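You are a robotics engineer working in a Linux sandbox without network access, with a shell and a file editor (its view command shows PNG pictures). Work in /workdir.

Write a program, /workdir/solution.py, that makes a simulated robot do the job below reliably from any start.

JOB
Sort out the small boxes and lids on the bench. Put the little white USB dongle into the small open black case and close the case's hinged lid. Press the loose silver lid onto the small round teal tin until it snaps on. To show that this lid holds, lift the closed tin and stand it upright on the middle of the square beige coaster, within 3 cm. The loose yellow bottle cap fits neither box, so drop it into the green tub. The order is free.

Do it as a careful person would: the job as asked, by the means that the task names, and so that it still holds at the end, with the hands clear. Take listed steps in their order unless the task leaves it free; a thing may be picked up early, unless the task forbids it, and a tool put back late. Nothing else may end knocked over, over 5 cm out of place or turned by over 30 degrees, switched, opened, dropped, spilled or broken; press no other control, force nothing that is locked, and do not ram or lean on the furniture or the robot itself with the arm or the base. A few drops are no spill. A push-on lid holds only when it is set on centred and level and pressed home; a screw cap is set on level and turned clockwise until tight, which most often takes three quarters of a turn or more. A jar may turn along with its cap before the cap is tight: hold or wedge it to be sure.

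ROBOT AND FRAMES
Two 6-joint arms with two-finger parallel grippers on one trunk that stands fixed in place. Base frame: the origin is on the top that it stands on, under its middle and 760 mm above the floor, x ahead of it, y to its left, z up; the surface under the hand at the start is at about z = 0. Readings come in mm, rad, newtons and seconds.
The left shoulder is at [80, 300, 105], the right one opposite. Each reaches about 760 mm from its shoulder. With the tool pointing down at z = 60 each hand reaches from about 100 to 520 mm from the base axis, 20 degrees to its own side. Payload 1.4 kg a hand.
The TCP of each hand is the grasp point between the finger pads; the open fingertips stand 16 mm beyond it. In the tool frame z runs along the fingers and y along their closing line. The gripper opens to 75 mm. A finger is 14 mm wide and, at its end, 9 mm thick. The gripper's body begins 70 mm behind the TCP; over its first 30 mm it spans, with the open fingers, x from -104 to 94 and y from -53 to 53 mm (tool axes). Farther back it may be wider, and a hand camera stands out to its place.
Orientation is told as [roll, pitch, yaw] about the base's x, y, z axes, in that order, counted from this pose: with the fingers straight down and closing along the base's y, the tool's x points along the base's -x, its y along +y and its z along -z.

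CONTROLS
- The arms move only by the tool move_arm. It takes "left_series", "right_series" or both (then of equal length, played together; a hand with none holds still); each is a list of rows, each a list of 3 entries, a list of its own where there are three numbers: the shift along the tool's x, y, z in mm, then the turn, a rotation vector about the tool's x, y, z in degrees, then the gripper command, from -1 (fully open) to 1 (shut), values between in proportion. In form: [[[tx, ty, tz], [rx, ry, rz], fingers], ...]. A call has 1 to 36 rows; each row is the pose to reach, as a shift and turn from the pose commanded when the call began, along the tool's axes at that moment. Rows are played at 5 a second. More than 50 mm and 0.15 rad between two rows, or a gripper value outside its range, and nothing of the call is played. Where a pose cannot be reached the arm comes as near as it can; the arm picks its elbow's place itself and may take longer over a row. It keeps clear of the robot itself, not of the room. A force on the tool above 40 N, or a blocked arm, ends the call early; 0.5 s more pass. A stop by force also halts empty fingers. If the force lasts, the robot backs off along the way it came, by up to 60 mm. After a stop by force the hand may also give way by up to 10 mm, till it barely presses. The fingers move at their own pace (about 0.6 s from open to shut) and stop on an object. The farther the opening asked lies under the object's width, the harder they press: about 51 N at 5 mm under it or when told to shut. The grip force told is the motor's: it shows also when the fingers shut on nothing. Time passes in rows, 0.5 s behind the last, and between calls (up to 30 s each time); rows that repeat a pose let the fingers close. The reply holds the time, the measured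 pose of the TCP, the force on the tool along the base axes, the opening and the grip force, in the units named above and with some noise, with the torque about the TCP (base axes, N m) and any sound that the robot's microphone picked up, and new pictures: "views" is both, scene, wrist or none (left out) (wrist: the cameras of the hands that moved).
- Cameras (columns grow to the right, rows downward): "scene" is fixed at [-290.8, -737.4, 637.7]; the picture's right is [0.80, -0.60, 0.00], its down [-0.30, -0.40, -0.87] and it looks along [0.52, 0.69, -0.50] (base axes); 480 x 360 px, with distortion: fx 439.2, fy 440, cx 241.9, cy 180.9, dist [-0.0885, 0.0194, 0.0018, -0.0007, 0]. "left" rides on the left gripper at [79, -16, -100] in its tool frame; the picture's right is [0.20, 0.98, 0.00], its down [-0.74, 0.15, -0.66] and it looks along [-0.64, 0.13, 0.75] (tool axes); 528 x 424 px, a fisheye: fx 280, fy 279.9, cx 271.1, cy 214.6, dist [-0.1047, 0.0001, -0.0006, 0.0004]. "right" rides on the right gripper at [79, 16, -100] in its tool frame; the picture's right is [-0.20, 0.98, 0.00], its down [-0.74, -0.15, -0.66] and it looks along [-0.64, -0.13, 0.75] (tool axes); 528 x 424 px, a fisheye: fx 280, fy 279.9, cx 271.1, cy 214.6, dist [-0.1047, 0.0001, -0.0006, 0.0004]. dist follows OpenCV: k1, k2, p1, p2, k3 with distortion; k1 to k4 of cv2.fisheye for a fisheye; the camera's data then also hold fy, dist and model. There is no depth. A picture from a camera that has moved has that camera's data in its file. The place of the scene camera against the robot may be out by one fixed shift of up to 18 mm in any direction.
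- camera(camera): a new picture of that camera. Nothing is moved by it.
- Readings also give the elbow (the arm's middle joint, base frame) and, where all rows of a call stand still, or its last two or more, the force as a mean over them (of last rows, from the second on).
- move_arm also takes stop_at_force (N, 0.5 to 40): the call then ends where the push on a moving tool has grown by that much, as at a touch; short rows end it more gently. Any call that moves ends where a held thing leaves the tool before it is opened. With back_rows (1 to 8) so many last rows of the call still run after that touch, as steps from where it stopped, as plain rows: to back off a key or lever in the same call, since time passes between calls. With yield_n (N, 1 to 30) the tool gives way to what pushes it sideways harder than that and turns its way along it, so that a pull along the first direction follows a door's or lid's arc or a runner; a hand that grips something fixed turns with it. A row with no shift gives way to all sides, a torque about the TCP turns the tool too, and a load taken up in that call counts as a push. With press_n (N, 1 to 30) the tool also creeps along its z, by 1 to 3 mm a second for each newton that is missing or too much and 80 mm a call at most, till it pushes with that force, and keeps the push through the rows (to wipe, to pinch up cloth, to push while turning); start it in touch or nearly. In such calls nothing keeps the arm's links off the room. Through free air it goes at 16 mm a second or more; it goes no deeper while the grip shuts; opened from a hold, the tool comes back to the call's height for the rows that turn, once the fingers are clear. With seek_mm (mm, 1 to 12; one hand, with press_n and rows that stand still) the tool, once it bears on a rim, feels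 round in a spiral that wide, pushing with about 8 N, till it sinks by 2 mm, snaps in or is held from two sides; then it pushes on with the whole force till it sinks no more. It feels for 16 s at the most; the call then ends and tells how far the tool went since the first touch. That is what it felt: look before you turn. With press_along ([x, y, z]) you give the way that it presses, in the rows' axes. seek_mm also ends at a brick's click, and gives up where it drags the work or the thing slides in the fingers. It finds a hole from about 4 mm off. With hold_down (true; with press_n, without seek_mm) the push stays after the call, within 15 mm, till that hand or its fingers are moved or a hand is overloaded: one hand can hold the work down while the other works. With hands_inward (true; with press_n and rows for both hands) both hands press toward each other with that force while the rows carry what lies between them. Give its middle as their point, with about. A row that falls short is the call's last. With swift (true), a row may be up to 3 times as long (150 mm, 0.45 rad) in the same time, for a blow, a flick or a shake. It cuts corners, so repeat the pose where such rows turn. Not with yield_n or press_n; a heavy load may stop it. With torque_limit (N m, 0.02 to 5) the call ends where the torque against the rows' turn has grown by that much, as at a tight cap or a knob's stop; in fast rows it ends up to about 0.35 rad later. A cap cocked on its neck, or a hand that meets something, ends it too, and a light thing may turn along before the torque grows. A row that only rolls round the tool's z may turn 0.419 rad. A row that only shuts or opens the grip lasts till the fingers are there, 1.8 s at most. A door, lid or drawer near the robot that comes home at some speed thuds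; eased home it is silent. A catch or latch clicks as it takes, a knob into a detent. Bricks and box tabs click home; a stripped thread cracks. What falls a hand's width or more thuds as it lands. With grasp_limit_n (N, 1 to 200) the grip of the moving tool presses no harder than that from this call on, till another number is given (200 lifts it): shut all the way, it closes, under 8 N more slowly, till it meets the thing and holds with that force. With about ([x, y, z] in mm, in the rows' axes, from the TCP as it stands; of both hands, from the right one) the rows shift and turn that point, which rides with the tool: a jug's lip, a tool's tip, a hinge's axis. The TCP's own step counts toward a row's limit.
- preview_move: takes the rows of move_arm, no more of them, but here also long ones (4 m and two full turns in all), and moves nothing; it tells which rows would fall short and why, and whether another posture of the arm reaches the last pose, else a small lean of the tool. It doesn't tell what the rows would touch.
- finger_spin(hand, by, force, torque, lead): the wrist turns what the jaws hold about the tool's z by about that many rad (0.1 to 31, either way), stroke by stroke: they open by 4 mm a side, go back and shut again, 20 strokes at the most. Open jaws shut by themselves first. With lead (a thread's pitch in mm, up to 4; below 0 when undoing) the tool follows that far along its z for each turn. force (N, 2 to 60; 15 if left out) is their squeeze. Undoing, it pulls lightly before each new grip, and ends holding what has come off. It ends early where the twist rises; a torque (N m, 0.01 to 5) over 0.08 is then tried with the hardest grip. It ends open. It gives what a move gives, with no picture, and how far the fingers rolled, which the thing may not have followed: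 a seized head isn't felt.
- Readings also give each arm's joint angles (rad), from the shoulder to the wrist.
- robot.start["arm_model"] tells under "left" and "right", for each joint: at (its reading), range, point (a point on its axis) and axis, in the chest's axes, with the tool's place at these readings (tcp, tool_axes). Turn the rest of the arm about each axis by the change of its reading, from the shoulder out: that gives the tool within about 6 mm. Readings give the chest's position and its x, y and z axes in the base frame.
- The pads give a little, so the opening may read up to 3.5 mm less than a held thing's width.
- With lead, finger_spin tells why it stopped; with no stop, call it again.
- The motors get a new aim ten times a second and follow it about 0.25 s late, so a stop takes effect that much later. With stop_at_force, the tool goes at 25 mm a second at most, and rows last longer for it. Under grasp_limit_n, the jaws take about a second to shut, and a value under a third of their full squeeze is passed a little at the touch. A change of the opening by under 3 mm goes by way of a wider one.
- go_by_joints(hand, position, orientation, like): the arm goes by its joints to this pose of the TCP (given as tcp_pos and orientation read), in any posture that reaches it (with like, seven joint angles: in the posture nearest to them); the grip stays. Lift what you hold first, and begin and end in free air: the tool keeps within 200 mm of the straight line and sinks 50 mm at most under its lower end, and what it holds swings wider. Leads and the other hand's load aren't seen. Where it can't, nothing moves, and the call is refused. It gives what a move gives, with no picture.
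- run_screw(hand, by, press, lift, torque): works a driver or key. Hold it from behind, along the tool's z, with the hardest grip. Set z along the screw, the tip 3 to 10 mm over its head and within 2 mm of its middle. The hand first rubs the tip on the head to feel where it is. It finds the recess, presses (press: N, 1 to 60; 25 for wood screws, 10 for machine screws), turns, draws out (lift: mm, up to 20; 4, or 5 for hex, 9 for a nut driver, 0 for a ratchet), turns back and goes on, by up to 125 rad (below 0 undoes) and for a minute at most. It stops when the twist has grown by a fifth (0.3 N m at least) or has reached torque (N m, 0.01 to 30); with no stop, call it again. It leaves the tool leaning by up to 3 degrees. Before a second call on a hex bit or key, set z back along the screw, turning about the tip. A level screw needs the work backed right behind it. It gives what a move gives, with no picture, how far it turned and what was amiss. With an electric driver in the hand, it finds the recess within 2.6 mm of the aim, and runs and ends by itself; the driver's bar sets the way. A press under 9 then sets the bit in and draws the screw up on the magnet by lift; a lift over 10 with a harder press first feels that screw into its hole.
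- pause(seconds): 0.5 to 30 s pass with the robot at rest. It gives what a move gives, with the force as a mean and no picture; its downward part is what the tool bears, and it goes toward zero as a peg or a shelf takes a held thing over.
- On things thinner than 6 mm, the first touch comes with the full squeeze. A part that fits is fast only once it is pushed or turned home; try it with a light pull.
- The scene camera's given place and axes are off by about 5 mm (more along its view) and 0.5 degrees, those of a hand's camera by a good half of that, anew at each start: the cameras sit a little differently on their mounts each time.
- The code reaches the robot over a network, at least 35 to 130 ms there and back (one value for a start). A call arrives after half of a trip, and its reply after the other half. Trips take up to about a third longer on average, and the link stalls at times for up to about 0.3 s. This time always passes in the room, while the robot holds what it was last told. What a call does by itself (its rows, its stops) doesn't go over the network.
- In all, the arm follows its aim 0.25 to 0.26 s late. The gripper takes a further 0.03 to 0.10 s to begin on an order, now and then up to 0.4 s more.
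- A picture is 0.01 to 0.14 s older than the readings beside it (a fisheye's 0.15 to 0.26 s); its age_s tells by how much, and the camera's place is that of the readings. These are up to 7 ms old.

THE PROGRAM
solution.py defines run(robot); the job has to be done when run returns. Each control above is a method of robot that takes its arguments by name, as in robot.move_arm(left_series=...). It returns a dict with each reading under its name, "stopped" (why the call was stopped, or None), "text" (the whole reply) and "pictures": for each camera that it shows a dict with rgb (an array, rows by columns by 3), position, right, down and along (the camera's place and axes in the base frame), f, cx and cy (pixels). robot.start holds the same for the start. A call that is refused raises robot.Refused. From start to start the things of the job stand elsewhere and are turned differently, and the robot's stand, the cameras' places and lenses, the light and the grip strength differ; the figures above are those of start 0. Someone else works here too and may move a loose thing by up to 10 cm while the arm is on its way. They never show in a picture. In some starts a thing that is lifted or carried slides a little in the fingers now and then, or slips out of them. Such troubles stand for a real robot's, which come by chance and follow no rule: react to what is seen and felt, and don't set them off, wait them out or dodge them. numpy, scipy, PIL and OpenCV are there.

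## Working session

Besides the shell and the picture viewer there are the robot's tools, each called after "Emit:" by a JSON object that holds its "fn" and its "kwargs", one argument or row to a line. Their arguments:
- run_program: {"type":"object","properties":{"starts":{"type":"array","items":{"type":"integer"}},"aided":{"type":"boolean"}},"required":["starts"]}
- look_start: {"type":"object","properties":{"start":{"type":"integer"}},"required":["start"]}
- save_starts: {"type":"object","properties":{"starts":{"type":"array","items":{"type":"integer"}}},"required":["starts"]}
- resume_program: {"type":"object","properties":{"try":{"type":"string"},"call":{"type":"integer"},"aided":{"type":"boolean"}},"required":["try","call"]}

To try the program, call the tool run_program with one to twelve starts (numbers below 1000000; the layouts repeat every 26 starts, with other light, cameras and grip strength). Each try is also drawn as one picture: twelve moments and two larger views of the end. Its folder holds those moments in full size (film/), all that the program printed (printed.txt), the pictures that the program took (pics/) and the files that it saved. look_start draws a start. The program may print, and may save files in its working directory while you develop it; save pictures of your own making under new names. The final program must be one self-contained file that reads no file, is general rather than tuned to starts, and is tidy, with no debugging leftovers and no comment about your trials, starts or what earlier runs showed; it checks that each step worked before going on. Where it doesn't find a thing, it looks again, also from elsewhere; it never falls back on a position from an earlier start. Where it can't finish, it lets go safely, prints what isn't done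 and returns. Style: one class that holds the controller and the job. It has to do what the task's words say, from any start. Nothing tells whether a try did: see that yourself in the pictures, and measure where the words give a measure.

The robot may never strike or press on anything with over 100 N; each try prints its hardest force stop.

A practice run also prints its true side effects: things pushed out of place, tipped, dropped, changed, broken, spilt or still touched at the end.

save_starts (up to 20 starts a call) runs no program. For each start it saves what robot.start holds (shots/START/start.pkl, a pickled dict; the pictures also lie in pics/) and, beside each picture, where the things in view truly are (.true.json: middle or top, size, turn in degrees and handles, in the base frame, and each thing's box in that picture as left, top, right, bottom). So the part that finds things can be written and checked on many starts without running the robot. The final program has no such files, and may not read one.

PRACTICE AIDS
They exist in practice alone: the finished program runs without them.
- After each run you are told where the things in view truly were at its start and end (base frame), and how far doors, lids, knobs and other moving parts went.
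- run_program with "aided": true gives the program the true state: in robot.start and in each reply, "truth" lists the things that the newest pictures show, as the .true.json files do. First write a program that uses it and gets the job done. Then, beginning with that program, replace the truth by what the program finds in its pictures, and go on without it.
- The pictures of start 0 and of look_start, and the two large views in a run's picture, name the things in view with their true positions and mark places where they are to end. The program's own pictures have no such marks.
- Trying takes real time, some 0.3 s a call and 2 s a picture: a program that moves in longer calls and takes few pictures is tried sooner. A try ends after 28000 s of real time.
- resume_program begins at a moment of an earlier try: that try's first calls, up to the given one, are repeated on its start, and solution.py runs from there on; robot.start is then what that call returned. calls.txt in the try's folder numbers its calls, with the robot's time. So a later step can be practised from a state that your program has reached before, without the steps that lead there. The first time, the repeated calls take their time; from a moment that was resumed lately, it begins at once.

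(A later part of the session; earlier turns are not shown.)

View /workdir/runs/011_start4/film.png

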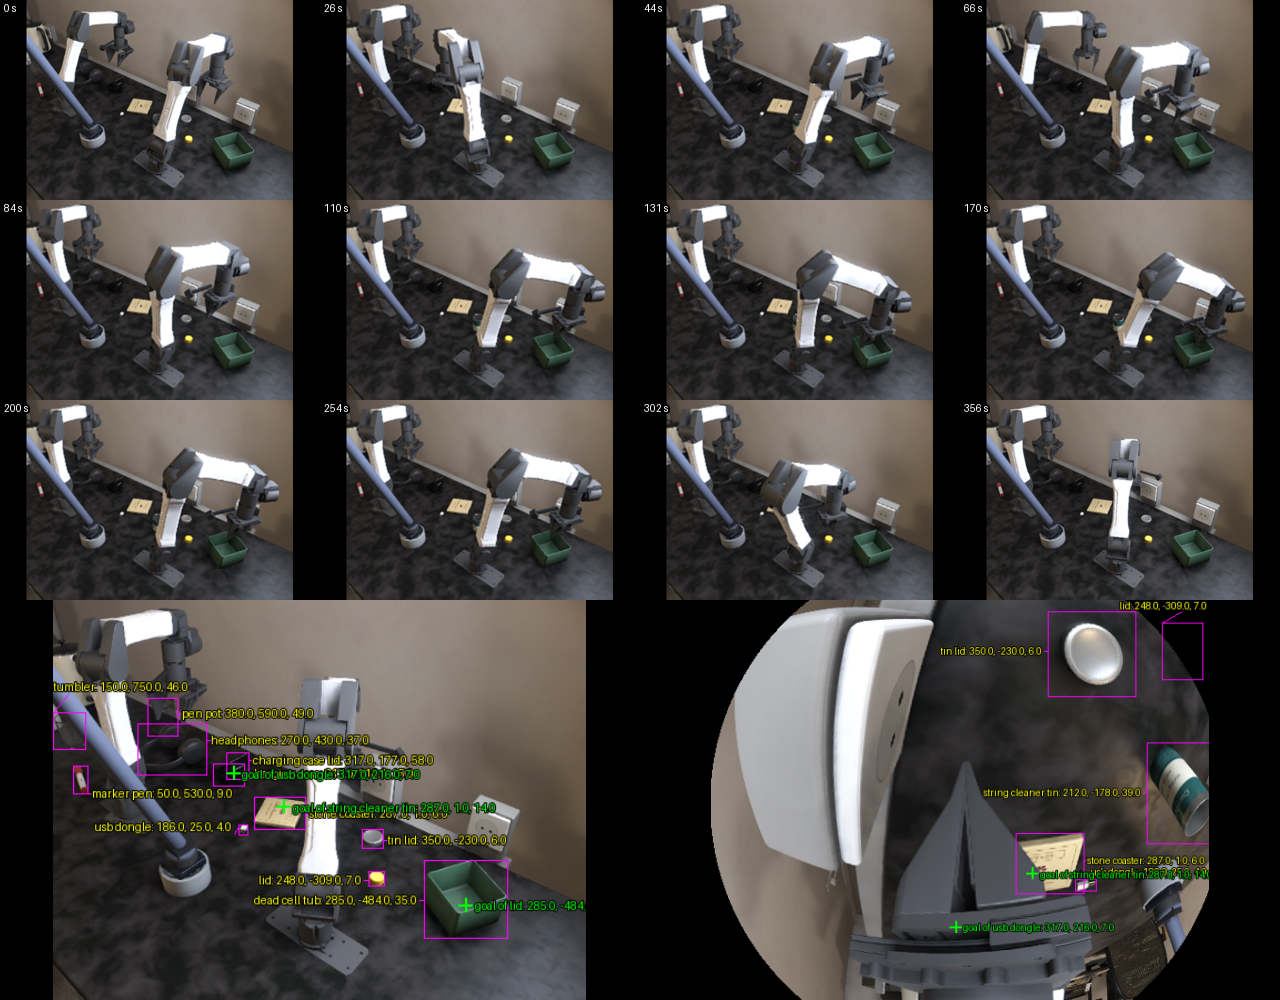

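```bash
cd /workdir && ls && cat build.sh && wc -l src/*.py && cat src/a_head.py src/a_shapes.py
```

```text
ba0.py
build.sh
cam.py
crop.py
devtail.py
e1.py
e2.py
e3.py
e4.py
explib.py
fing.py
fing2.py
fit0.py
fit1.py
job.py
kin.py
mont.py
mounts.pkl
off.py
pics
runs
shots
solution.py
src
start0
sv.py
t1.py
t2.py
t3.py
t4.py
t5.py
t6.py
tab.py
v
x1.py
#!/bin/bash
cd /workdir; cat src/*.py > job.py
if [ "$1" = final ]; then cp job.py solution.py; else cat job.py devtail.py $2 > solution.py; fi
python -m pyflakes job.py 2>/dev/null; python -c "import ast;ast.parse(open('solution.py').read())"
   88 src/a_head.py
   63 src/a_shapes.py
   88 src/b_kin.py
  199 src/c_map.py
  100 src/d_find.py
   66 src/e_plan.py
  115 src/f_move.py
  160 src/g_job.py
  879 total
"""Sort the small boxes and lids on the bench.

The joint readings are off by degrees, so the program first calibrates both arms against the
grain of the bench, as their wrist cameras see it. All poses are then in that calibrated frame
(mm and rad, bench at z = 0). Each step looks at its things afresh and checks its own outcome.
"""
from types import SimpleNamespace as Record

import cv2
import numpy as np
from scipy import sparse
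from scipy.optimize import least_squares
from scipy.spatial.transform import Rotation

HANDS = ("right", "left")
MIRROR = {"right": 1, "left": -1}
JOINTS = [0, 1, 3, 4, 5, 6]                 # the entries of a joint reading that move
DOWN = np.diag([-1.0, 1.0, -1.0])           # tool axes at zero roll, pitch and yaw
UP = np.array([0.0, 0.0, 1.0])
OPEN = 75.0                                 # widest gap of the fingers
TIP = 16.0                                  # how far the fingertips stand beyond the TCP

# Spread of an arm's flaws: joint offsets, joint give per N m, lean and shift of the base,
# shift of the tool. PLAY is what the joints differ by from one stop to the next.
FLAWS = np.array([0.05] * 6 + [0.007] * 6 + [0.02] * 2 + [4.0] * 3 + [0.7] * 3)
PLAY = 0.002

# Finger edges that the right camera sees: side, then two ends as x, y from the pad, z.
FINGER_EDGES = np.array([
    [1, 9, 2.1, 8.9, 9, 5.8, -12.3], [1, 9, 7.4, -18.1, 9.5, 23.1, -57.1],
    [1, -10.2, 0, 9.8, -35.6, 0, -36.8], [-1, 9, 1.2, 8.8, 9, 5, -13.4],
    [-1, 9, 6.7, -18.7, 10, 19.1, -51.8], [-1, -9, 0, 9.8, -41.5, 0, -34],
    [1, 8.5, 0.1, 10.8, 8.5, 1.2, 11], [-1, 8.5, -0.3, 11, 8.5, 0.7, 11.2]])
# Sections through a finger: z, least x, greatest x, thickness.
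FINGER = np.array([[TIP, -5, 9, 5], [4, -13, 9, 6], [-15, -27, 9, 8], [-35, -42, 10, 16],
                   [-55, -50, 10, 24], [-70, -50, 10, 27]])

BENCH = (-60.0, 465.0, -660.0, 660.0)       # x and y range that is mapped
GRAIN = 1.5                                 # mm per pixel of a map


def turn(vector):
    """Rotation matrices for rotation vectors of any batch shape."""
    vector = np.asarray(vector, float)
    return Rotation.from_rotvec(vector.reshape(-1, 3)).as_matrix().reshape(vector.shape + (3,))


def turn_between(start, end):
    """Rotation vectors, in base axes, that take the axes start to the axes end."""
    change = end @ np.swapaxes(start, -1, -2)
    return Rotation.from_matrix(change.reshape(-1, 3, 3)).as_rotvec().reshape(change.shape[:-1])


def rotate(axes, vector):
    return (axes @ np.asarray(vector, float)[..., None])[..., 0]


def squared_up(axes):
    u, _, vt = np.linalg.svd(np.asarray(axes, float))
    return u @ vt


def norm(vector):
    return np.linalg.norm(vector, axis=-1)


def blur(image, sigma):
    return cv2.GaussianBlur(image, (0, 0), sigma)


def sample(image, pixels):
    pixels = pixels.astype(np.float32)
    return cv2.remap(image, pixels[..., 0], pixels[..., 1], cv2.INTER_LINEAR)


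def peak_offset(before, at, after):
    """Where the parabola through three neighbouring values has its top."""
    return 0.5 * (before - after) / np.minimum(before + after - 2 * at, -1e-9)


def project(lens, local):
    """Fisheye pixels of points given in the camera's axes."""
    radius = np.hypot(local[..., 0], local[..., 1]) + 1e-9
    angle = np.minimum(np.arctan2(radius, local[..., 2]), 1.5)
    scale = angle * np.polyval([*lens["dist"][::-1], 1.0], angle * angle) / radius
    return local[..., :2] * scale[..., None] * (lens["f"], lens["fy"]) + (lens["cx"], lens["cy"])


def outline(length, width, corner, centre=(0, 0), count=48):
    """Points evenly spread round a rounded rectangle, as x, y and the angle of the normal."""
    angle = np.linspace(0, 2 * np.pi, 361) + 1e-6
    normal = np.c_[np.cos(angle), np.sin(angle)]
    path = corner * normal + np.sign(normal) * (length / 2 - corner, width / 2 - corner) + centre
    run = np.r_[0, np.cumsum(norm(np.diff(path, axis=0)))]
    spots = (np.arange(count) + 0.5) / count * run[-1]
    return np.stack([np.interp(spots, run, values) for values in (path[:, 0], path[:, 1], angle)], 1)


def bar(length, y, count=10):
    """Points along an edge that runs along x, in the form of an outline."""
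    return np.c_[np.linspace(-length / 2, length / 2, count), np.full(count, y), np.full(count, np.pi / 2)]


def shape(size, edges, patch, colour, least, period=0):
    """What a thing looks like.

    size: length, width, corner radius and height. edges: outlines by their height. patch: a height
    and points that show its colour. colour: ranges of redness, blueness and brightness, as logarithms
    against the bench. least: the score that counts as found. period: the turn, in degrees, after
    which it looks the same (0 if round).
    """
    return Record(size=size, edges=edges, patch=patch, colour=np.array(colour), least=least, period=period)


GREY = [(-0.25, 0.25), (-0.3, 0.3)]
TEAL = [(-3, -0.3), (-0.2, 0.4), (-2, 2)]
SHAPES = {
    "cap": shape((32, 32, 16, 13), {12.5: outline(32, 32, 16)}, (12.5, outline(20, 20, 10, count=8)),
                 [(-0.2, 0.5), (-4, -0.7), (0.3, 4)], 0.5),
    "tub": shape((110, 110, 10, 70), {70: outline(108, 108, 10)}, (70, outline(80, 80, 20, count=16)),
                 [(-2, -0.2), (-2, -0.12), (-2, 2)], 0.45, 90),
    "coaster": shape((102, 102, 4, 11), {11: outline(102, 102, 4)}, (11, outline(84, 84, 4, count=16)),
                     [(-0.1, 0.35), (-0.8, -0.15), (0.4, 4)], 0.5, 90),
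    "lid": shape((48, 48, 24, 12), {11.5: outline(48, 48, 24)}, (11.5, outline(30, 30, 15, count=8)),
                 GREY + [(0.25, 4)], 0.65),
    "tin": shape((46, 46, 23, 78), {78: outline(45, 45, 22.5)}, (12, outline(40, 40, 20, count=16)), TEAL, 0.3),
    "dongle": shape((29, 14, 1, 8), {7: np.r_[outline(17, 14, 1, count=24), outline(12, 12, 0.5, (14.5, 0), 16)]},
                    (7, outline(11, 8, 1, count=8)), GREY + [(0.6, 4)], 0.55, 360),
    "case": shape((66, 58, 7, 30), {30: outline(64, 56, 6), 86.5: np.r_[bar(50, 39.5), bar(50, 47.5)]},
                  (30, outline(50, 42, 6, count=12)), [(-0.4, 0.4), (-0.5, 0.5), (-4, 0.2)], 0.42, 360),
}
SCENERY = ("tub", "tin", "case", "coaster")     # what is large enough to be in the way
WALLS = {"tub": 3, "case": 3}               # wall thickness of what a hand reaches into
HINGE = np.array([0.0, 29.0, 30.0])         # in the frame of the case
OPEN_LID = [(36, (66, 15, 2, 58)), (41, (66, 15, 2, 88))]
TALLEST = 88.0
# What never moves, as x, y and size: the camera pole, the arms' feet, the rail, its sockets, the wall.
FIXTURES = [(0, 0, (96, 96, 48, 400)), (60, 300, (90, 90, 45, 220)), (60, -300, (90, 90, 45, 220)),
            (520, 0, (110, 2000, 0, 25)), (500, -150, (100, 550, 0, 137)), (600, 0, (100, 2000, 0, 900))]

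# Postures as radius, bearing, height, yaw, pitch and roll.
FACING_WALL = (300, 0, 250, 0, -50, 0)
SURVEY = [(230, -25, 150, 0, 0, 0), (200, 15, 150, 0, 0, 0), (200, 55, 150, 0, 0, 0), (310, 55, 150, 60, 0, 0),
          (330, 30, 145, -70, 0, 0), (330, 10, 150, 75, 0, -20), (320, -10, 150, -20, 0, 0)]
PARK = (220, -20, 160, 0, 0, 0)
CRUISE = np.arange(40.0, 220.0, 12.0)       # heights at which a hand may cross the bench
YAWS = np.radians(np.arange(0, 360, 15))
TILTS = np.radians([0, -12, -24, -36])      # about the closing line, so that the pads stay upright
PINCH = np.array([2.0, 0.0, TIP - 6])       # the point between the ends of the pads
```

```bash
cd /workdir && cat src/b_kin.py src/c_map.py
```

```text
class Job:
    """The controller of both arms and the job that they do."""

    def __init__(self, robot):
        self.robot = robot
        self.reading = robot.start
        self.arms = {hand: self.describe_arm(hand) for hand in HANDS}
        self.views = []
        self.matches = {}
        self.things = {}

    # ------------------------------------------------------------------ kinematics

    def describe_arm(self, hand):
        model = self.reading["arm_model"][hand]
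        chest = np.array(self.reading["chest position"], float)
        picture = self.reading["pictures"][hand]
        place, axes = self.read_pose(hand)
        camera = squared_up(np.transpose([picture[key] for key in ("right", "down", "along")]))
        axis = np.array(model["axis"])[JOINTS]
        return Record(
            at=np.array(model["at"])[JOINTS], limits=np.array(model["range"])[JOINTS],
            point=np.array(model["point"])[JOINTS] + chest, axis=axis / norm(axis)[:, None],
            tcp=np.array(model["tcp"]) + chest, axes=squared_up(np.transpose(model["tool_axes"])),
            eye=axes.T @ (picture["position"] - place), eye_axes=axes.T @ camera,
            flaws=np.zeros(len(FLAWS)), aim=(place, axes), opening=OPEN, held=None)

    def read_pose(self, hand):
        angles = self.reading[hand + "_orientation"]
        return (np.array(self.reading[hand + "_tcp_pos"], float),
                Rotation.from_euler("xyz", angles).as_matrix() @ DOWN)

    def read_joints(self, hand):
        return np.array(self.reading[hand + "_joint angles"], float)[JOINTS]

    def read_gap(self, hand):
        return self.reading[hand + "_finger_gap"]

    def chain(self, hand, q):
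        """Tool place and axes, joint points and joint axes of the flawless arm."""
        arm = self.arms[hand]
        turns = turn(arm.axis * (q - arm.at)[..., None])
        axes, shift = np.eye(3), np.zeros(q.shape[:-1] + (3,))
        points, directions = [], []
        for i in range(6):
            points.append(axes @ arm.point[i] + shift)
            axes = axes @ turns[..., i, :, :]
            directions.append(axes @ arm.axis[i])
            shift = points[-1] - axes @ arm.point[i]
        return axes @ arm.tcp + shift, axes @ arm.axes, np.stack(points, -2), np.stack(directions, -2)

    def tool_pose(self, hand, q, flaws=None):
        """Where the tool truly is at the joint readings q."""
        arm = self.arms[hand]
        flaws = arm.flaws if flaws is None else flaws
        place, _, points, directions = self.chain(hand, q)
        ends = np.concatenate([points[..., 1:, :], place[..., None, :]], -2)
        weights = np.array([0.0, 12.0, 9.0, 4.0, 0.0, 9.0])[:, None]
        beyond = np.triu(np.ones((6, 6)))
        levers = beyond @ (weights * (points + ends) / 2) - beyond @ weights * points
        load = np.sum(np.cross(levers, -UP) * directions, -1) / 1000
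        place, axes, _, _ = self.chain(hand, q + flaws[..., :6] + flaws[..., 6:12] * load)
        lean = turn(flaws[..., 12:14] @ np.eye(2, 3))
        foot = arm.point[0] * (1, 1, 0)
        place = place + rotate(axes, flaws[..., 17:20])
        return foot + rotate(lean, place - foot) + flaws[..., 14:17], lean @ axes

    def solve(self, hand, place, axes, q=None):
        """Joint readings that give true tool poses, and how far they stay inside their limits."""
        arm = self.arms[hand]
        place = np.broadcast_to(place, np.broadcast_shapes(np.shape(place), axes.shape[:-1]))
        if q is None:
            offset = place - arm.point[0]
            q = arm.at * (0, 1, 1, 1, 1, 0) + np.arctan2(offset[..., 1:2], offset[..., :1]) * np.eye(6)[0]
        q = np.broadcast_to(q, place.shape[:-1] + (6,))
        for _ in range(25):
            now, now_axes = self.tool_pose(hand, q)
            miss = np.concatenate([place - now, 200 * turn_between(now_axes, axes)], -1)
            if norm(miss).max() < 0.02:
                break
            tcp, _, points, directions = self.chain(hand, q + arm.flaws[:6])
            slopes = np.concatenate([np.cross(directions, tcp[..., None, :] - points), 200 * directions], -1)
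            normal = slopes @ np.swapaxes(slopes, -1, -2) + 25 * np.eye(6)
            step = np.linalg.solve(normal, slopes @ miss[..., None])[..., 0]
            q = q + step / np.maximum(1, np.abs(step).max(-1, keepdims=True) / 0.4)
        margin = np.minimum(q - arm.limits[:, 0], arm.limits[:, 1] - q).min(-1)
        return q, np.where(norm(miss) < 0.5, margin, -1.0)

    # ------------------------------------------------------------------ calibration

    def fit_camera_mount(self, hand, picture):
        """Place the camera on its hand, from the outline of the fingers against the wall."""
        arm = self.arms[hand]
        along = np.linspace(0, 1, 10)[:, None]
        side = np.repeat(FINGER_EDGES[:, 0] * MIRROR[hand], len(along))

        def edge_points(shift):
            points = FINGER_EDGES[:, None, 1:4] + (along + shift) * (FINGER_EDGES[:, None, 4:] - FINGER_EDGES[:, None, 1:4])
            points = points.reshape(-1, 3)
            points[:, 1] = side * (points[:, 1] + self.read_gap(hand) / 2)
            return points

        def pixels(mount, points):
            return project(picture, (points - arm.eye - mount[:3]) @ arm.eye_axes @ turn(mount[3:]))

        points = edge_points(0)
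        inside = np.c_[np.full(len(side), 4), side * (self.read_gap(hand) / 2 + 3), np.full(len(side), -20)]
        is_tip = points[:, 2] > 10
        image = blur(picture["rgb"].astype(np.float32), 0.7)
        spread = np.array([3.0] * 3 + [0.004] * 3)
        mount = np.zeros(6)
        for reach in (25, 12, 12, 8, 4, 4):
            guess = pixels(mount, points)
            tangent = pixels(mount, edge_points(0.01)) - guess
            normal = tangent[:, ::-1] * (-1, 1) / norm(tangent)[:, None]
            normal *= np.sign(np.sum((guess - pixels(mount, inside)) * normal, 1))[:, None]
            offsets = np.arange(reach, -reach - 0.1, -0.5)
            profile = sample(image, guess[:, None] + offsets[:, None] * normal[:, None])
            slope = norm(profile[:, 2:] - profile[:, :-2])
            middle = slope[:, 1:-1]
            peaks = (middle >= slope[:, 2:]) & (middle > slope[:, :-2])
            peaks &= middle > np.maximum(6, 0.4 * slope.max(1))[:, None]
            rows, first = np.arange(len(points)), peaks.argmax(1) + 1
            fine = peak_offset(slope[rows, first - 1], slope[rows, first], slope[rows, first + 1])
            found = guess + normal * (offsets[first + 1] - 0.5 * fine)[:, None]
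            used = peaks.any(1) & ~(is_tip & (reach > 8))

            def misfit(trial):
                return np.r_[np.sum((pixels(trial, points) - found) * normal, 1) * used / 0.5, trial / spread]

            mount = least_squares(misfit, mount, loss="soft_l1", x_scale=spread).x
        if np.sum(used & (np.abs(misfit(mount)[:len(used)]) < 2)) < 0.6 * len(used):
            return False
        arm.eye, arm.eye_axes = arm.eye + mount[:3], arm.eye_axes @ turn(mount[3:])
        return True

    def camera_pose(self, hand, q, flaws=None):
        arm = self.arms[hand]
        place, axes = self.tool_pose(hand, q, flaws)
        return place + axes @ arm.eye, axes @ arm.eye_axes

    def finger_points(self, gap, side):
        """Corners of the sections of one finger, in the tool frame."""
        z, back, front, thick = FINGER.T
        return np.concatenate([np.c_[x, side * (gap / 2 + y), z] for x in (back, front) for y in (0 * z, thick)])

    def add_view(self, hand, picture):
        """Keep a wrist picture, with masks of where it shows the room and the bare bench."""
        arm = self.arms[hand]
        rgb = picture["rgb"].astype(np.float32)
        rows, columns = np.indices(rgb.shape[:2])
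        hidden = (np.hypot(columns - picture["cx"], rows - picture["cy"]) > 0.95 * picture["f"]).astype(np.uint8)
        hidden[rows > picture["cy"] + 0.3 * picture["f"]] = 1
        parts = [self.finger_points(self.read_gap(hand), side) for side in (-1, 1)]
        for part in parts + ([arm.held.points] if arm.held else []):
            outline = project(picture, (part - arm.eye) @ arm.eye_axes)
            cv2.fillConvexPoly(hidden, cv2.convexHull(outline.astype(np.int32)), 1)
        clear = cv2.erode(1 - hidden, np.ones((5, 5)), borderValue=0)
        smooth = blur(rgb, 1.5)
        tint = smooth / (smooth.sum(2, keepdims=True) + 10)
        grey = smooth.mean(2)
        dark = (clear > 0) & (grey < np.percentile(grey[clear > 0], 50))
        odd = (norm(tint - np.median(tint[dark], 0)) > 0.09) | (grey > 135)
        tones = np.log(rgb + 8)
        view = Record(hand=hand, lens=picture, q=self.read_joints(hand), play=np.zeros(6), grain=None,
                      tones=tones - np.median(tones[dark], 0), clear=clear.astype(np.float32),
                      bare=cv2.erode(clear * ~odd, np.ones((7, 7))).astype(np.float32))
        view.place, view.axes = self.camera_pose(hand, view.q)
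        self.views.append(view)
        return view

    @staticmethod
    def grid(area, height, step):
        x, y = np.meshgrid(np.arange(area[0], area[1], step), np.arange(area[2], area[3], step), indexing="ij")
        return np.stack([x, y, np.full_like(x, height)], -1)

    @staticmethod
    def pixels_of(view, points):
        return project(view.lens, (points - view.place) @ view.axes)

    @staticmethod
    def footprint(view, points):
        """Length on a level plane that one pixel covers at these points."""
        offset = points - view.place
        return np.sum(offset ** 2, -1) / np.maximum(-offset[..., 2], 1) / view.lens["f"]

    def map_grain(self, view):
        """The grain of the bench in this view, as seen from straight above."""
        points = self.grid(BENCH, 0.0, GRAIN)
        pixels = self.pixels_of(view, points)
        shade = sample(view.tones.mean(2), pixels)
        valid = ((sample(view.bare, pixels) > 0.99) & (self.footprint(view, points) < 2.6)).astype(np.float32)
        fine, coarse = (blur(shade * valid, sigma) / (blur(valid, sigma) + 1e-3) for sigma in (1, 5))
        view.grain = Record(image=(fine - coarse) * valid, valid=valid, place=view.place, axes=view.axes)

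    @staticmethod
    def match_grain(one, other, search, half=14, step=18):
        """Rays of two views, each in its camera's axes, that meet the same spots of the bench."""
        shared = cv2.blur(one.valid * other.valid, (2 * half + 1,) * 2)
        edge = half + search
        found = []
        for i, j in np.argwhere(shared[edge:-edge:step, edge:-edge:step] > 0.85) * step + edge:
            fit = cv2.matchTemplate(other.image[i - edge:i + edge + 1, j - edge:j + edge + 1],
                                    one.image[i - half:i + half + 1, j - half:j + half + 1], cv2.TM_CCOEFF_NORMED)
            k, m = np.unravel_index(fit.argmax(), fit.shape)
            if fit[k, m] > 0.6 and 0 < k < 2 * search and 0 < m < 2 * search:
                found.append([[i, j], [i + k - search + peak_offset(*fit[k - 1:k + 2, m]),
                                       j + m - search + peak_offset(*fit[k, m - 1:m + 2])]])
        if len(found) < 7:
            return None
        spots = np.array(found) * GRAIN + (BENCH[0], BENCH[2])
        _, agree = cv2.findHomography(spots[:, 0], spots[:, 1], cv2.RANSAC, 2.0)
        if agree is None or agree.sum() < 7:
            return None
        spots = spots[agree[:, 0] > 0] @ np.eye(2, 3)
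        return np.stack([(spots[:, k] - grain.place) @ grain.axes for k, grain in enumerate((one, other))], 1)

    def link_views(self, fresh, search):
        """Match each fresh view with those that overlap it most, of both hands."""
        for i in fresh:
            self.map_grain(self.views[i])
        self.matches = {pair: rays for pair, rays in self.matches.items() if not set(pair) & set(fresh)}
        for i in fresh:
            view = self.views[i]
            overlap = [np.sum(view.grain.valid * other.grain.valid) for other in self.views]
            ranked = [j for j in np.argsort(overlap)[::-1] if j != i]
            for j in ranked[:5] + [j for j in ranked if self.views[j].hand != view.hand][:2]:
                if (i, j) not in self.matches and (j, i) not in self.matches:
                    rays = self.match_grain(view.grain, self.views[j].grain, search)
                    if rays is not None:
                        self.matches[i, j] = rays

    def match_misfit(self):
        """How far matched rays miss each other on the bench, and its slope by each camera's pose."""
        pairs = np.concatenate([np.tile(pair, (len(rays), 1)) for pair, rays in self.matches.items()])
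        place = np.array([view.place for view in self.views])[pairs]
        rays = rotate(np.array([view.axes for view in self.views])[pairs], np.concatenate(list(self.matches.values())))
        rays *= -place[..., 2:] / rays[..., 2:]
        heights = place[..., 2].sum(1)
        sign = (480 / heights)[:, None] * (1, -1)      # a misfit in mm alone would pull the cameras down
        misfit = np.sum(sign[..., None] * (place + rays)[..., :2], 1)
        by_shift = sign[..., None, None] * (np.eye(2, 3) - (rays[..., :2] / rays[..., 2:])[..., None] * UP)
        by_turn = np.cross(rays[..., None, :], by_shift)
        by_shift[..., 2] -= (misfit / heights[:, None])[:, None]
        rows, columns = np.broadcast_arrays(np.arange(misfit.size).reshape(-1, 1, 2, 1),
                                            6 * pairs[..., None, None] + np.arange(6))
        slopes = np.concatenate([by_shift, by_turn], -1)
        return misfit, sparse.csr_matrix((slopes.ravel(), (rows.ravel(), columns.ravel())),
                                         (misfit.size, 6 * len(self.views)))

    def adjust(self, tolerances):
        """Fit the arms' flaws and each view's joint play to all matches of the grain."""
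        count, size = len(self.views), len(FLAWS)
        spread = np.r_[FLAWS, FLAWS, np.full(6 * count, PLAY)]
        nudges = np.r_[np.zeros((1, size)), np.diag(FLAWS) * 1e-3][:, None]
        for tolerance in tolerances if self.matches else ():
            poses = np.zeros((6 * count, len(spread)))
            for k, hand in enumerate(HANDS):
                own = [i for i, view in enumerate(self.views) if view.hand == hand]
                if not own:
                    continue
                q = np.array([self.views[i].q + self.views[i].play for i in own])
                place, axes = self.camera_pose(hand, q, self.arms[hand].flaws + nudges)
                slopes = np.concatenate([place[1:] - place[0], turn_between(axes[0], axes[1:])], -1) * 1e3
                for n, i in enumerate(own):
                    poses[6 * i:6 * i + 6, k * size:(k + 1) * size] = slopes[:, n].T
                    poses[6 * i:6 * i + 6, 2 * size + 6 * i:2 * size + 6 * i + 6] = slopes[:6, n].T * PLAY / FLAWS[:6]
            misfit, slopes = self.match_misfit()
            weight = np.repeat(1 / (1 + (norm(misfit) / tolerance) ** 2), 2)
            state = np.concatenate([self.arms[hand].flaws for hand in HANDS] + [view.play for view in self.views])
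            normal = poses.T @ ((slopes.T @ sparse.diags(weight) @ slopes) @ poses) + np.eye(len(spread))
            pull = poses.T @ (slopes.T @ (weight * misfit.ravel())) + state / spread
            state = state - spread * np.linalg.solve(normal, pull)
            for k, hand in enumerate(HANDS):
                self.arms[hand].flaws = state[k * size:(k + 1) * size]
            for view, play in zip(self.views, state[2 * size:].reshape(-1, 6)):
                view.play = play
                view.place, view.axes = self.camera_pose(view.hand, view.q + play)

    def calibrate(self):
        """Bring all views so far into one frame; tell whether the grain bears it out."""
        for search, loose in ((24, 20), (10, 5), (3, 1)):
            self.link_views(range(len(self.views)), search)
            self.adjust((loose, loose, 2, 0.8, 0.8))
        linked = [self.views[i].hand for i in set(np.ravel(list(self.matches)))]
        return all(linked.count(hand) >= 5 for hand in HANDS) and np.median(norm(self.match_misfit()[0])) < 1
```

```bash
cd /workdir && cat src/d_find.py src/e_plan.py
```

```text
    # ------------------------------------------------------------------ finding things

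    def evidence(self, views, points, step, colour):
        """Edge direction (as a doubled angle) and colour match on a level grid, pooled over views."""
        total = np.zeros(points.shape[:2] + (3,), np.float32)
        weights = np.full(points.shape[:2], 1e-4, np.float32)
        for view in views:
            pixels = self.pixels_of(view, points)
            footprint = self.footprint(view, points).astype(np.float32)
            seen = cv2.erode(sample(view.clear, pixels), np.ones((3, 3))) * (footprint < 3.5)
            if not seen.any():
                continue
            image = sample(view.tones, pixels)
            across, along = np.gradient(blur(image, max(0.5, 0.6 / step)), step, axis=(0, 1))
            xx, yy, xy = (np.mean(a * b, 2) for a, b in ((across, across), (along, along), (across, along)))
            strength = xx + yy + (0.035 / np.maximum(footprint, 0.8)) ** 2
            tint = image @ np.array([[1, 0, 1 / 3], [-1, -1, 1 / 3], [0, 1, 1 / 3]], np.float32)
            outside = np.maximum(colour[:, 0] - tint, tint - colour[:, 1]).max(2)
            weight = seen / np.maximum(footprint, 0.8) ** 2
            total += weight[..., None] * np.dstack([(xx - yy) / strength, 2 * xy / strength,
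                                                    np.clip(1 - outside / 0.12, 0, 1)])
            weights += weight
        return np.moveaxis(total / weights[..., None], 2, 0).copy()

    def scan(self, look, views, area, step, yaws):
        """The best fit of a shape with its middle in the area."""
        reach = max(norm(edge[:, :2]).max() for edge in look.edges.values())
        pad = int(reach / step) + 3
        wide = np.array(area) + pad * step * np.array([-1, 1, -1, 1])
        fields = {height: self.evidence(views, self.grid(wide, height, step), step, look.colour)
                  for height in {*look.edges, look.patch[0]}}
        rows, columns = np.array(fields[look.patch[0]].shape[1:]) - 2 * pad

        def shifted(height, points, yaw):
            offsets = np.rint(points[:, :2] @ turn(UP * yaw)[:2, :2].T / step).astype(int) + pad
            return [fields[height][:, i:i + rows, j:j + columns] for i, j in offsets]

        best = None
        for yaw in yaws:
            edges = np.zeros((rows, columns), np.float32)
            for height, points in look.edges.items():
                for field, angle in zip(shifted(height, points, yaw), 2 * (points[:, 2] + yaw)):
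                    edges += field[0] * np.float32(np.cos(angle)) + field[1] * np.float32(np.sin(angle))
            edges /= sum(map(len, look.edges.values()))
            colour = sum(field[2] for field in shifted(*look.patch, yaw)) / len(look.patch[1])
            score = edges * np.minimum(colour / 0.5, 1)
            i, j = np.unravel_index(score.argmax(), score.shape)
            if best is None or score[i, j] > best.score:
                best = Record(place=np.array([area[0] + i * step, area[2] + j * step, 0.0]), yaw=yaw,
                              score=float(score[i, j]), edges=float(edges[i, j]), colour=float(colour[i, j]))
        return best

    def search(self, name, views, near=None, within=0):
        """Where the named thing shows best in these views: on the whole bench, or near a place."""
        look = SHAPES[name]
        area = np.array([50.0, 460.0, -600.0, 500.0])
        if near is not None:
            area = np.repeat(near[:2], 2) + within * np.array([-1, 1, -1, 1])
        rough = self.scan(look, views, area, GRAIN, np.radians(np.arange(0, look.period or 1, 6)))
        area = np.repeat(rough.place[:2], 2) + (-4, 4, -4, 4)
        return self.scan(look, views, area, 0.4, rough.yaw + np.radians(np.arange(-6, 7) if look.period else [0]))

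    def look(self, hand):
        """Take a wrist picture and tie it into the map."""
        view = self.add_view(hand, self.photograph(hand))
        for search in (8, 3):
            self.link_views([len(self.views) - 1], search)
            self.adjust((5, 0.8, 0.8) if search > 3 else (0.8, 0.8))
        return view

    def in_sight(self, name, view):
        """The share of a thing's outline that no finger hides in this view."""
        thing = self.things[name]
        height, edge = next(iter(SHAPES[name].edges.items()))
        points = thing.place + np.c_[edge[:, :2], np.full(len(edge), height)] @ turn(UP * thing.yaw).T
        seen = sample(view.clear, self.pixels_of(view, points)[None])[0]
        return np.mean(seen * (self.footprint(view, points) < 2))

    def follow(self, name, view):
        """Bring a thing's place up to date from one view; tell whether the view shows it."""
        least = SHAPES[name].least
        found = self.search(name, [view], self.things[name].place, 8)
        if found.score < 1.3 * least:
            elsewhere = self.search(name, [view], self.things[name].place, 130)
            found = elsewhere if elsewhere.score > found.score + 0.1 else found
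        if found.score > least:
            self.things[name] = found
        return found.score > least

    def survey(self, hands=HANDS):
        """Picture the whole bench from above and return the views."""
        first = len(self.views)
        for hand in hands:
            self.park(self.other(hand))
            for pose in SURVEY:
                self.travel(hand, self.posture(hand, *pose))
                self.add_view(hand, self.photograph(hand))
            self.park(hand)
        return self.views[first:]

    # ------------------------------------------------------------------ planning

    @staticmethod
    def other(hand):
        return HANDS[hand == HANDS[0]]

    def posture(self, hand, radius, bearing, height, yaw=0, pitch=0, roll=0):
        """Joints for a pose told about the arm's own foot, in degrees that count toward the middle."""
        bearing, yaw, pitch, roll = np.radians([bearing, yaw, pitch, roll]) * (MIRROR[hand], MIRROR[hand], 1, MIRROR[hand])
        facing = turn(UP * bearing)
        place = self.arms[hand].point[0] * (1, 1, 0) + facing @ (radius, 0, height)
        q, _ = self.solve(hand, place, facing @ turn([roll, 0, 0]) @ turn([0, pitch, 0]) @ turn(UP * yaw) @ DOWN)
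        return np.clip(q, *(self.arms[hand].limits + (0.04, -0.04)).T)

    def hand_points(self, hand, opening):
        """Points on the fingers, the gripper's body and its camera, in the tool frame."""
        fingers = [self.finger_points(opening, side) for side in (-1, 1)]
        between = [(points + np.roll(points, shift, 0)) / 2 for points in fingers for shift in (1, 2 * len(FINGER))]
        body = self.grid((-100, 11, -54, 55), -70.0, 27).reshape(-1, 3)
        camera = self.arms[hand].eye + self.grid((-18, 19, -20, 21), 25.0, 18).reshape(-1, 3)
        wrist = np.c_[outline(90, 90, 45, (-55, 0), 8)[:, :2], np.full(8, -190)]
        return np.concatenate(fingers + between + [body, camera, wrist])

    def obstacles(self, ignore):
        """Upright blocks as place, yaw, size and wall thickness (0 if solid)."""
        blocks = [(np.array([x, y, 0]), 0.0, size, 0) for x, y, size in FIXTURES]
        for name, thing in self.things.items():
            if name in ignore:
                continue
            blocks.append((thing.place, thing.yaw, SHAPES[name].size, WALLS.get(name, 0)))
            if name == "case":
                blocks += [(thing.place + turn(UP * thing.yaw) @ (0, y, 0), thing.yaw, size, 0) for y, size in OPEN_LID]
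        return blocks

    def clearance(self, points, ignore=()):
        """The least distance from each set of points to what stands on the bench."""
        least = np.inf
        for place, yaw, (length, width, corner, height), wall in self.obstacles(ignore):
            local = (points - place) @ turn(UP * yaw)
            beyond = np.abs(local[..., :2]) - (length / 2 - corner, width / 2 - corner)
            aside = norm(np.maximum(beyond, 0)) + np.minimum(beyond.max(-1), 0) - corner
            if wall:
                aside = np.maximum(aside, -aside - wall)
            above = local[..., 2] - height
            distance = np.hypot(np.maximum(aside, 0), np.maximum(above, 0)) + np.minimum(np.maximum(aside, above), 0)
            least = np.minimum(least, distance.min(-1))
        return least

    def choose(self, hands, path, opening, anchor=PINCH, yaws=YAWS, tilts=TILTS, ignore=()):
        """The best hand and bearing of the tool for taking its anchor point along a path."""
        yaw, tilt = (values.ravel() for values in np.meshgrid(yaws, tilts))
        axes = turn(yaw[:, None] * UP) @ turn(tilt[:, None] * (0, 1, 0)) @ DOWN
        places = np.asarray(path)[:, None] - axes @ anchor
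        options = []
        for hand in hands:
            q, margin = self.solve(hand, places, axes)
            points = places[..., None, :] + self.hand_points(hand, opening) @ np.swapaxes(axes, 1, 2)
            room, margin = self.clearance(points, ignore).min(0), margin.min(0)
            merit = (np.minimum(room, 8) / 4 + np.minimum(room, 25) / 40 + 3 * np.minimum(margin, 0.15)
                     - 1.5 * np.abs(tilt) - 0.1 * np.abs(q[-1, :, 5]) - 0.1 * np.abs(q[-1, :, 0])
                     - 10 * (room < 0) - 100 * (margin < 0.03))
            k = merit.argmax()
            options.append(Record(hand=hand, axes=axes[k], tilt=tilt[k], anchor=anchor, q=q[0, k],
                                  merit=merit[k], room=room[k]))
        return max(options, key=lambda option: option.merit)
```

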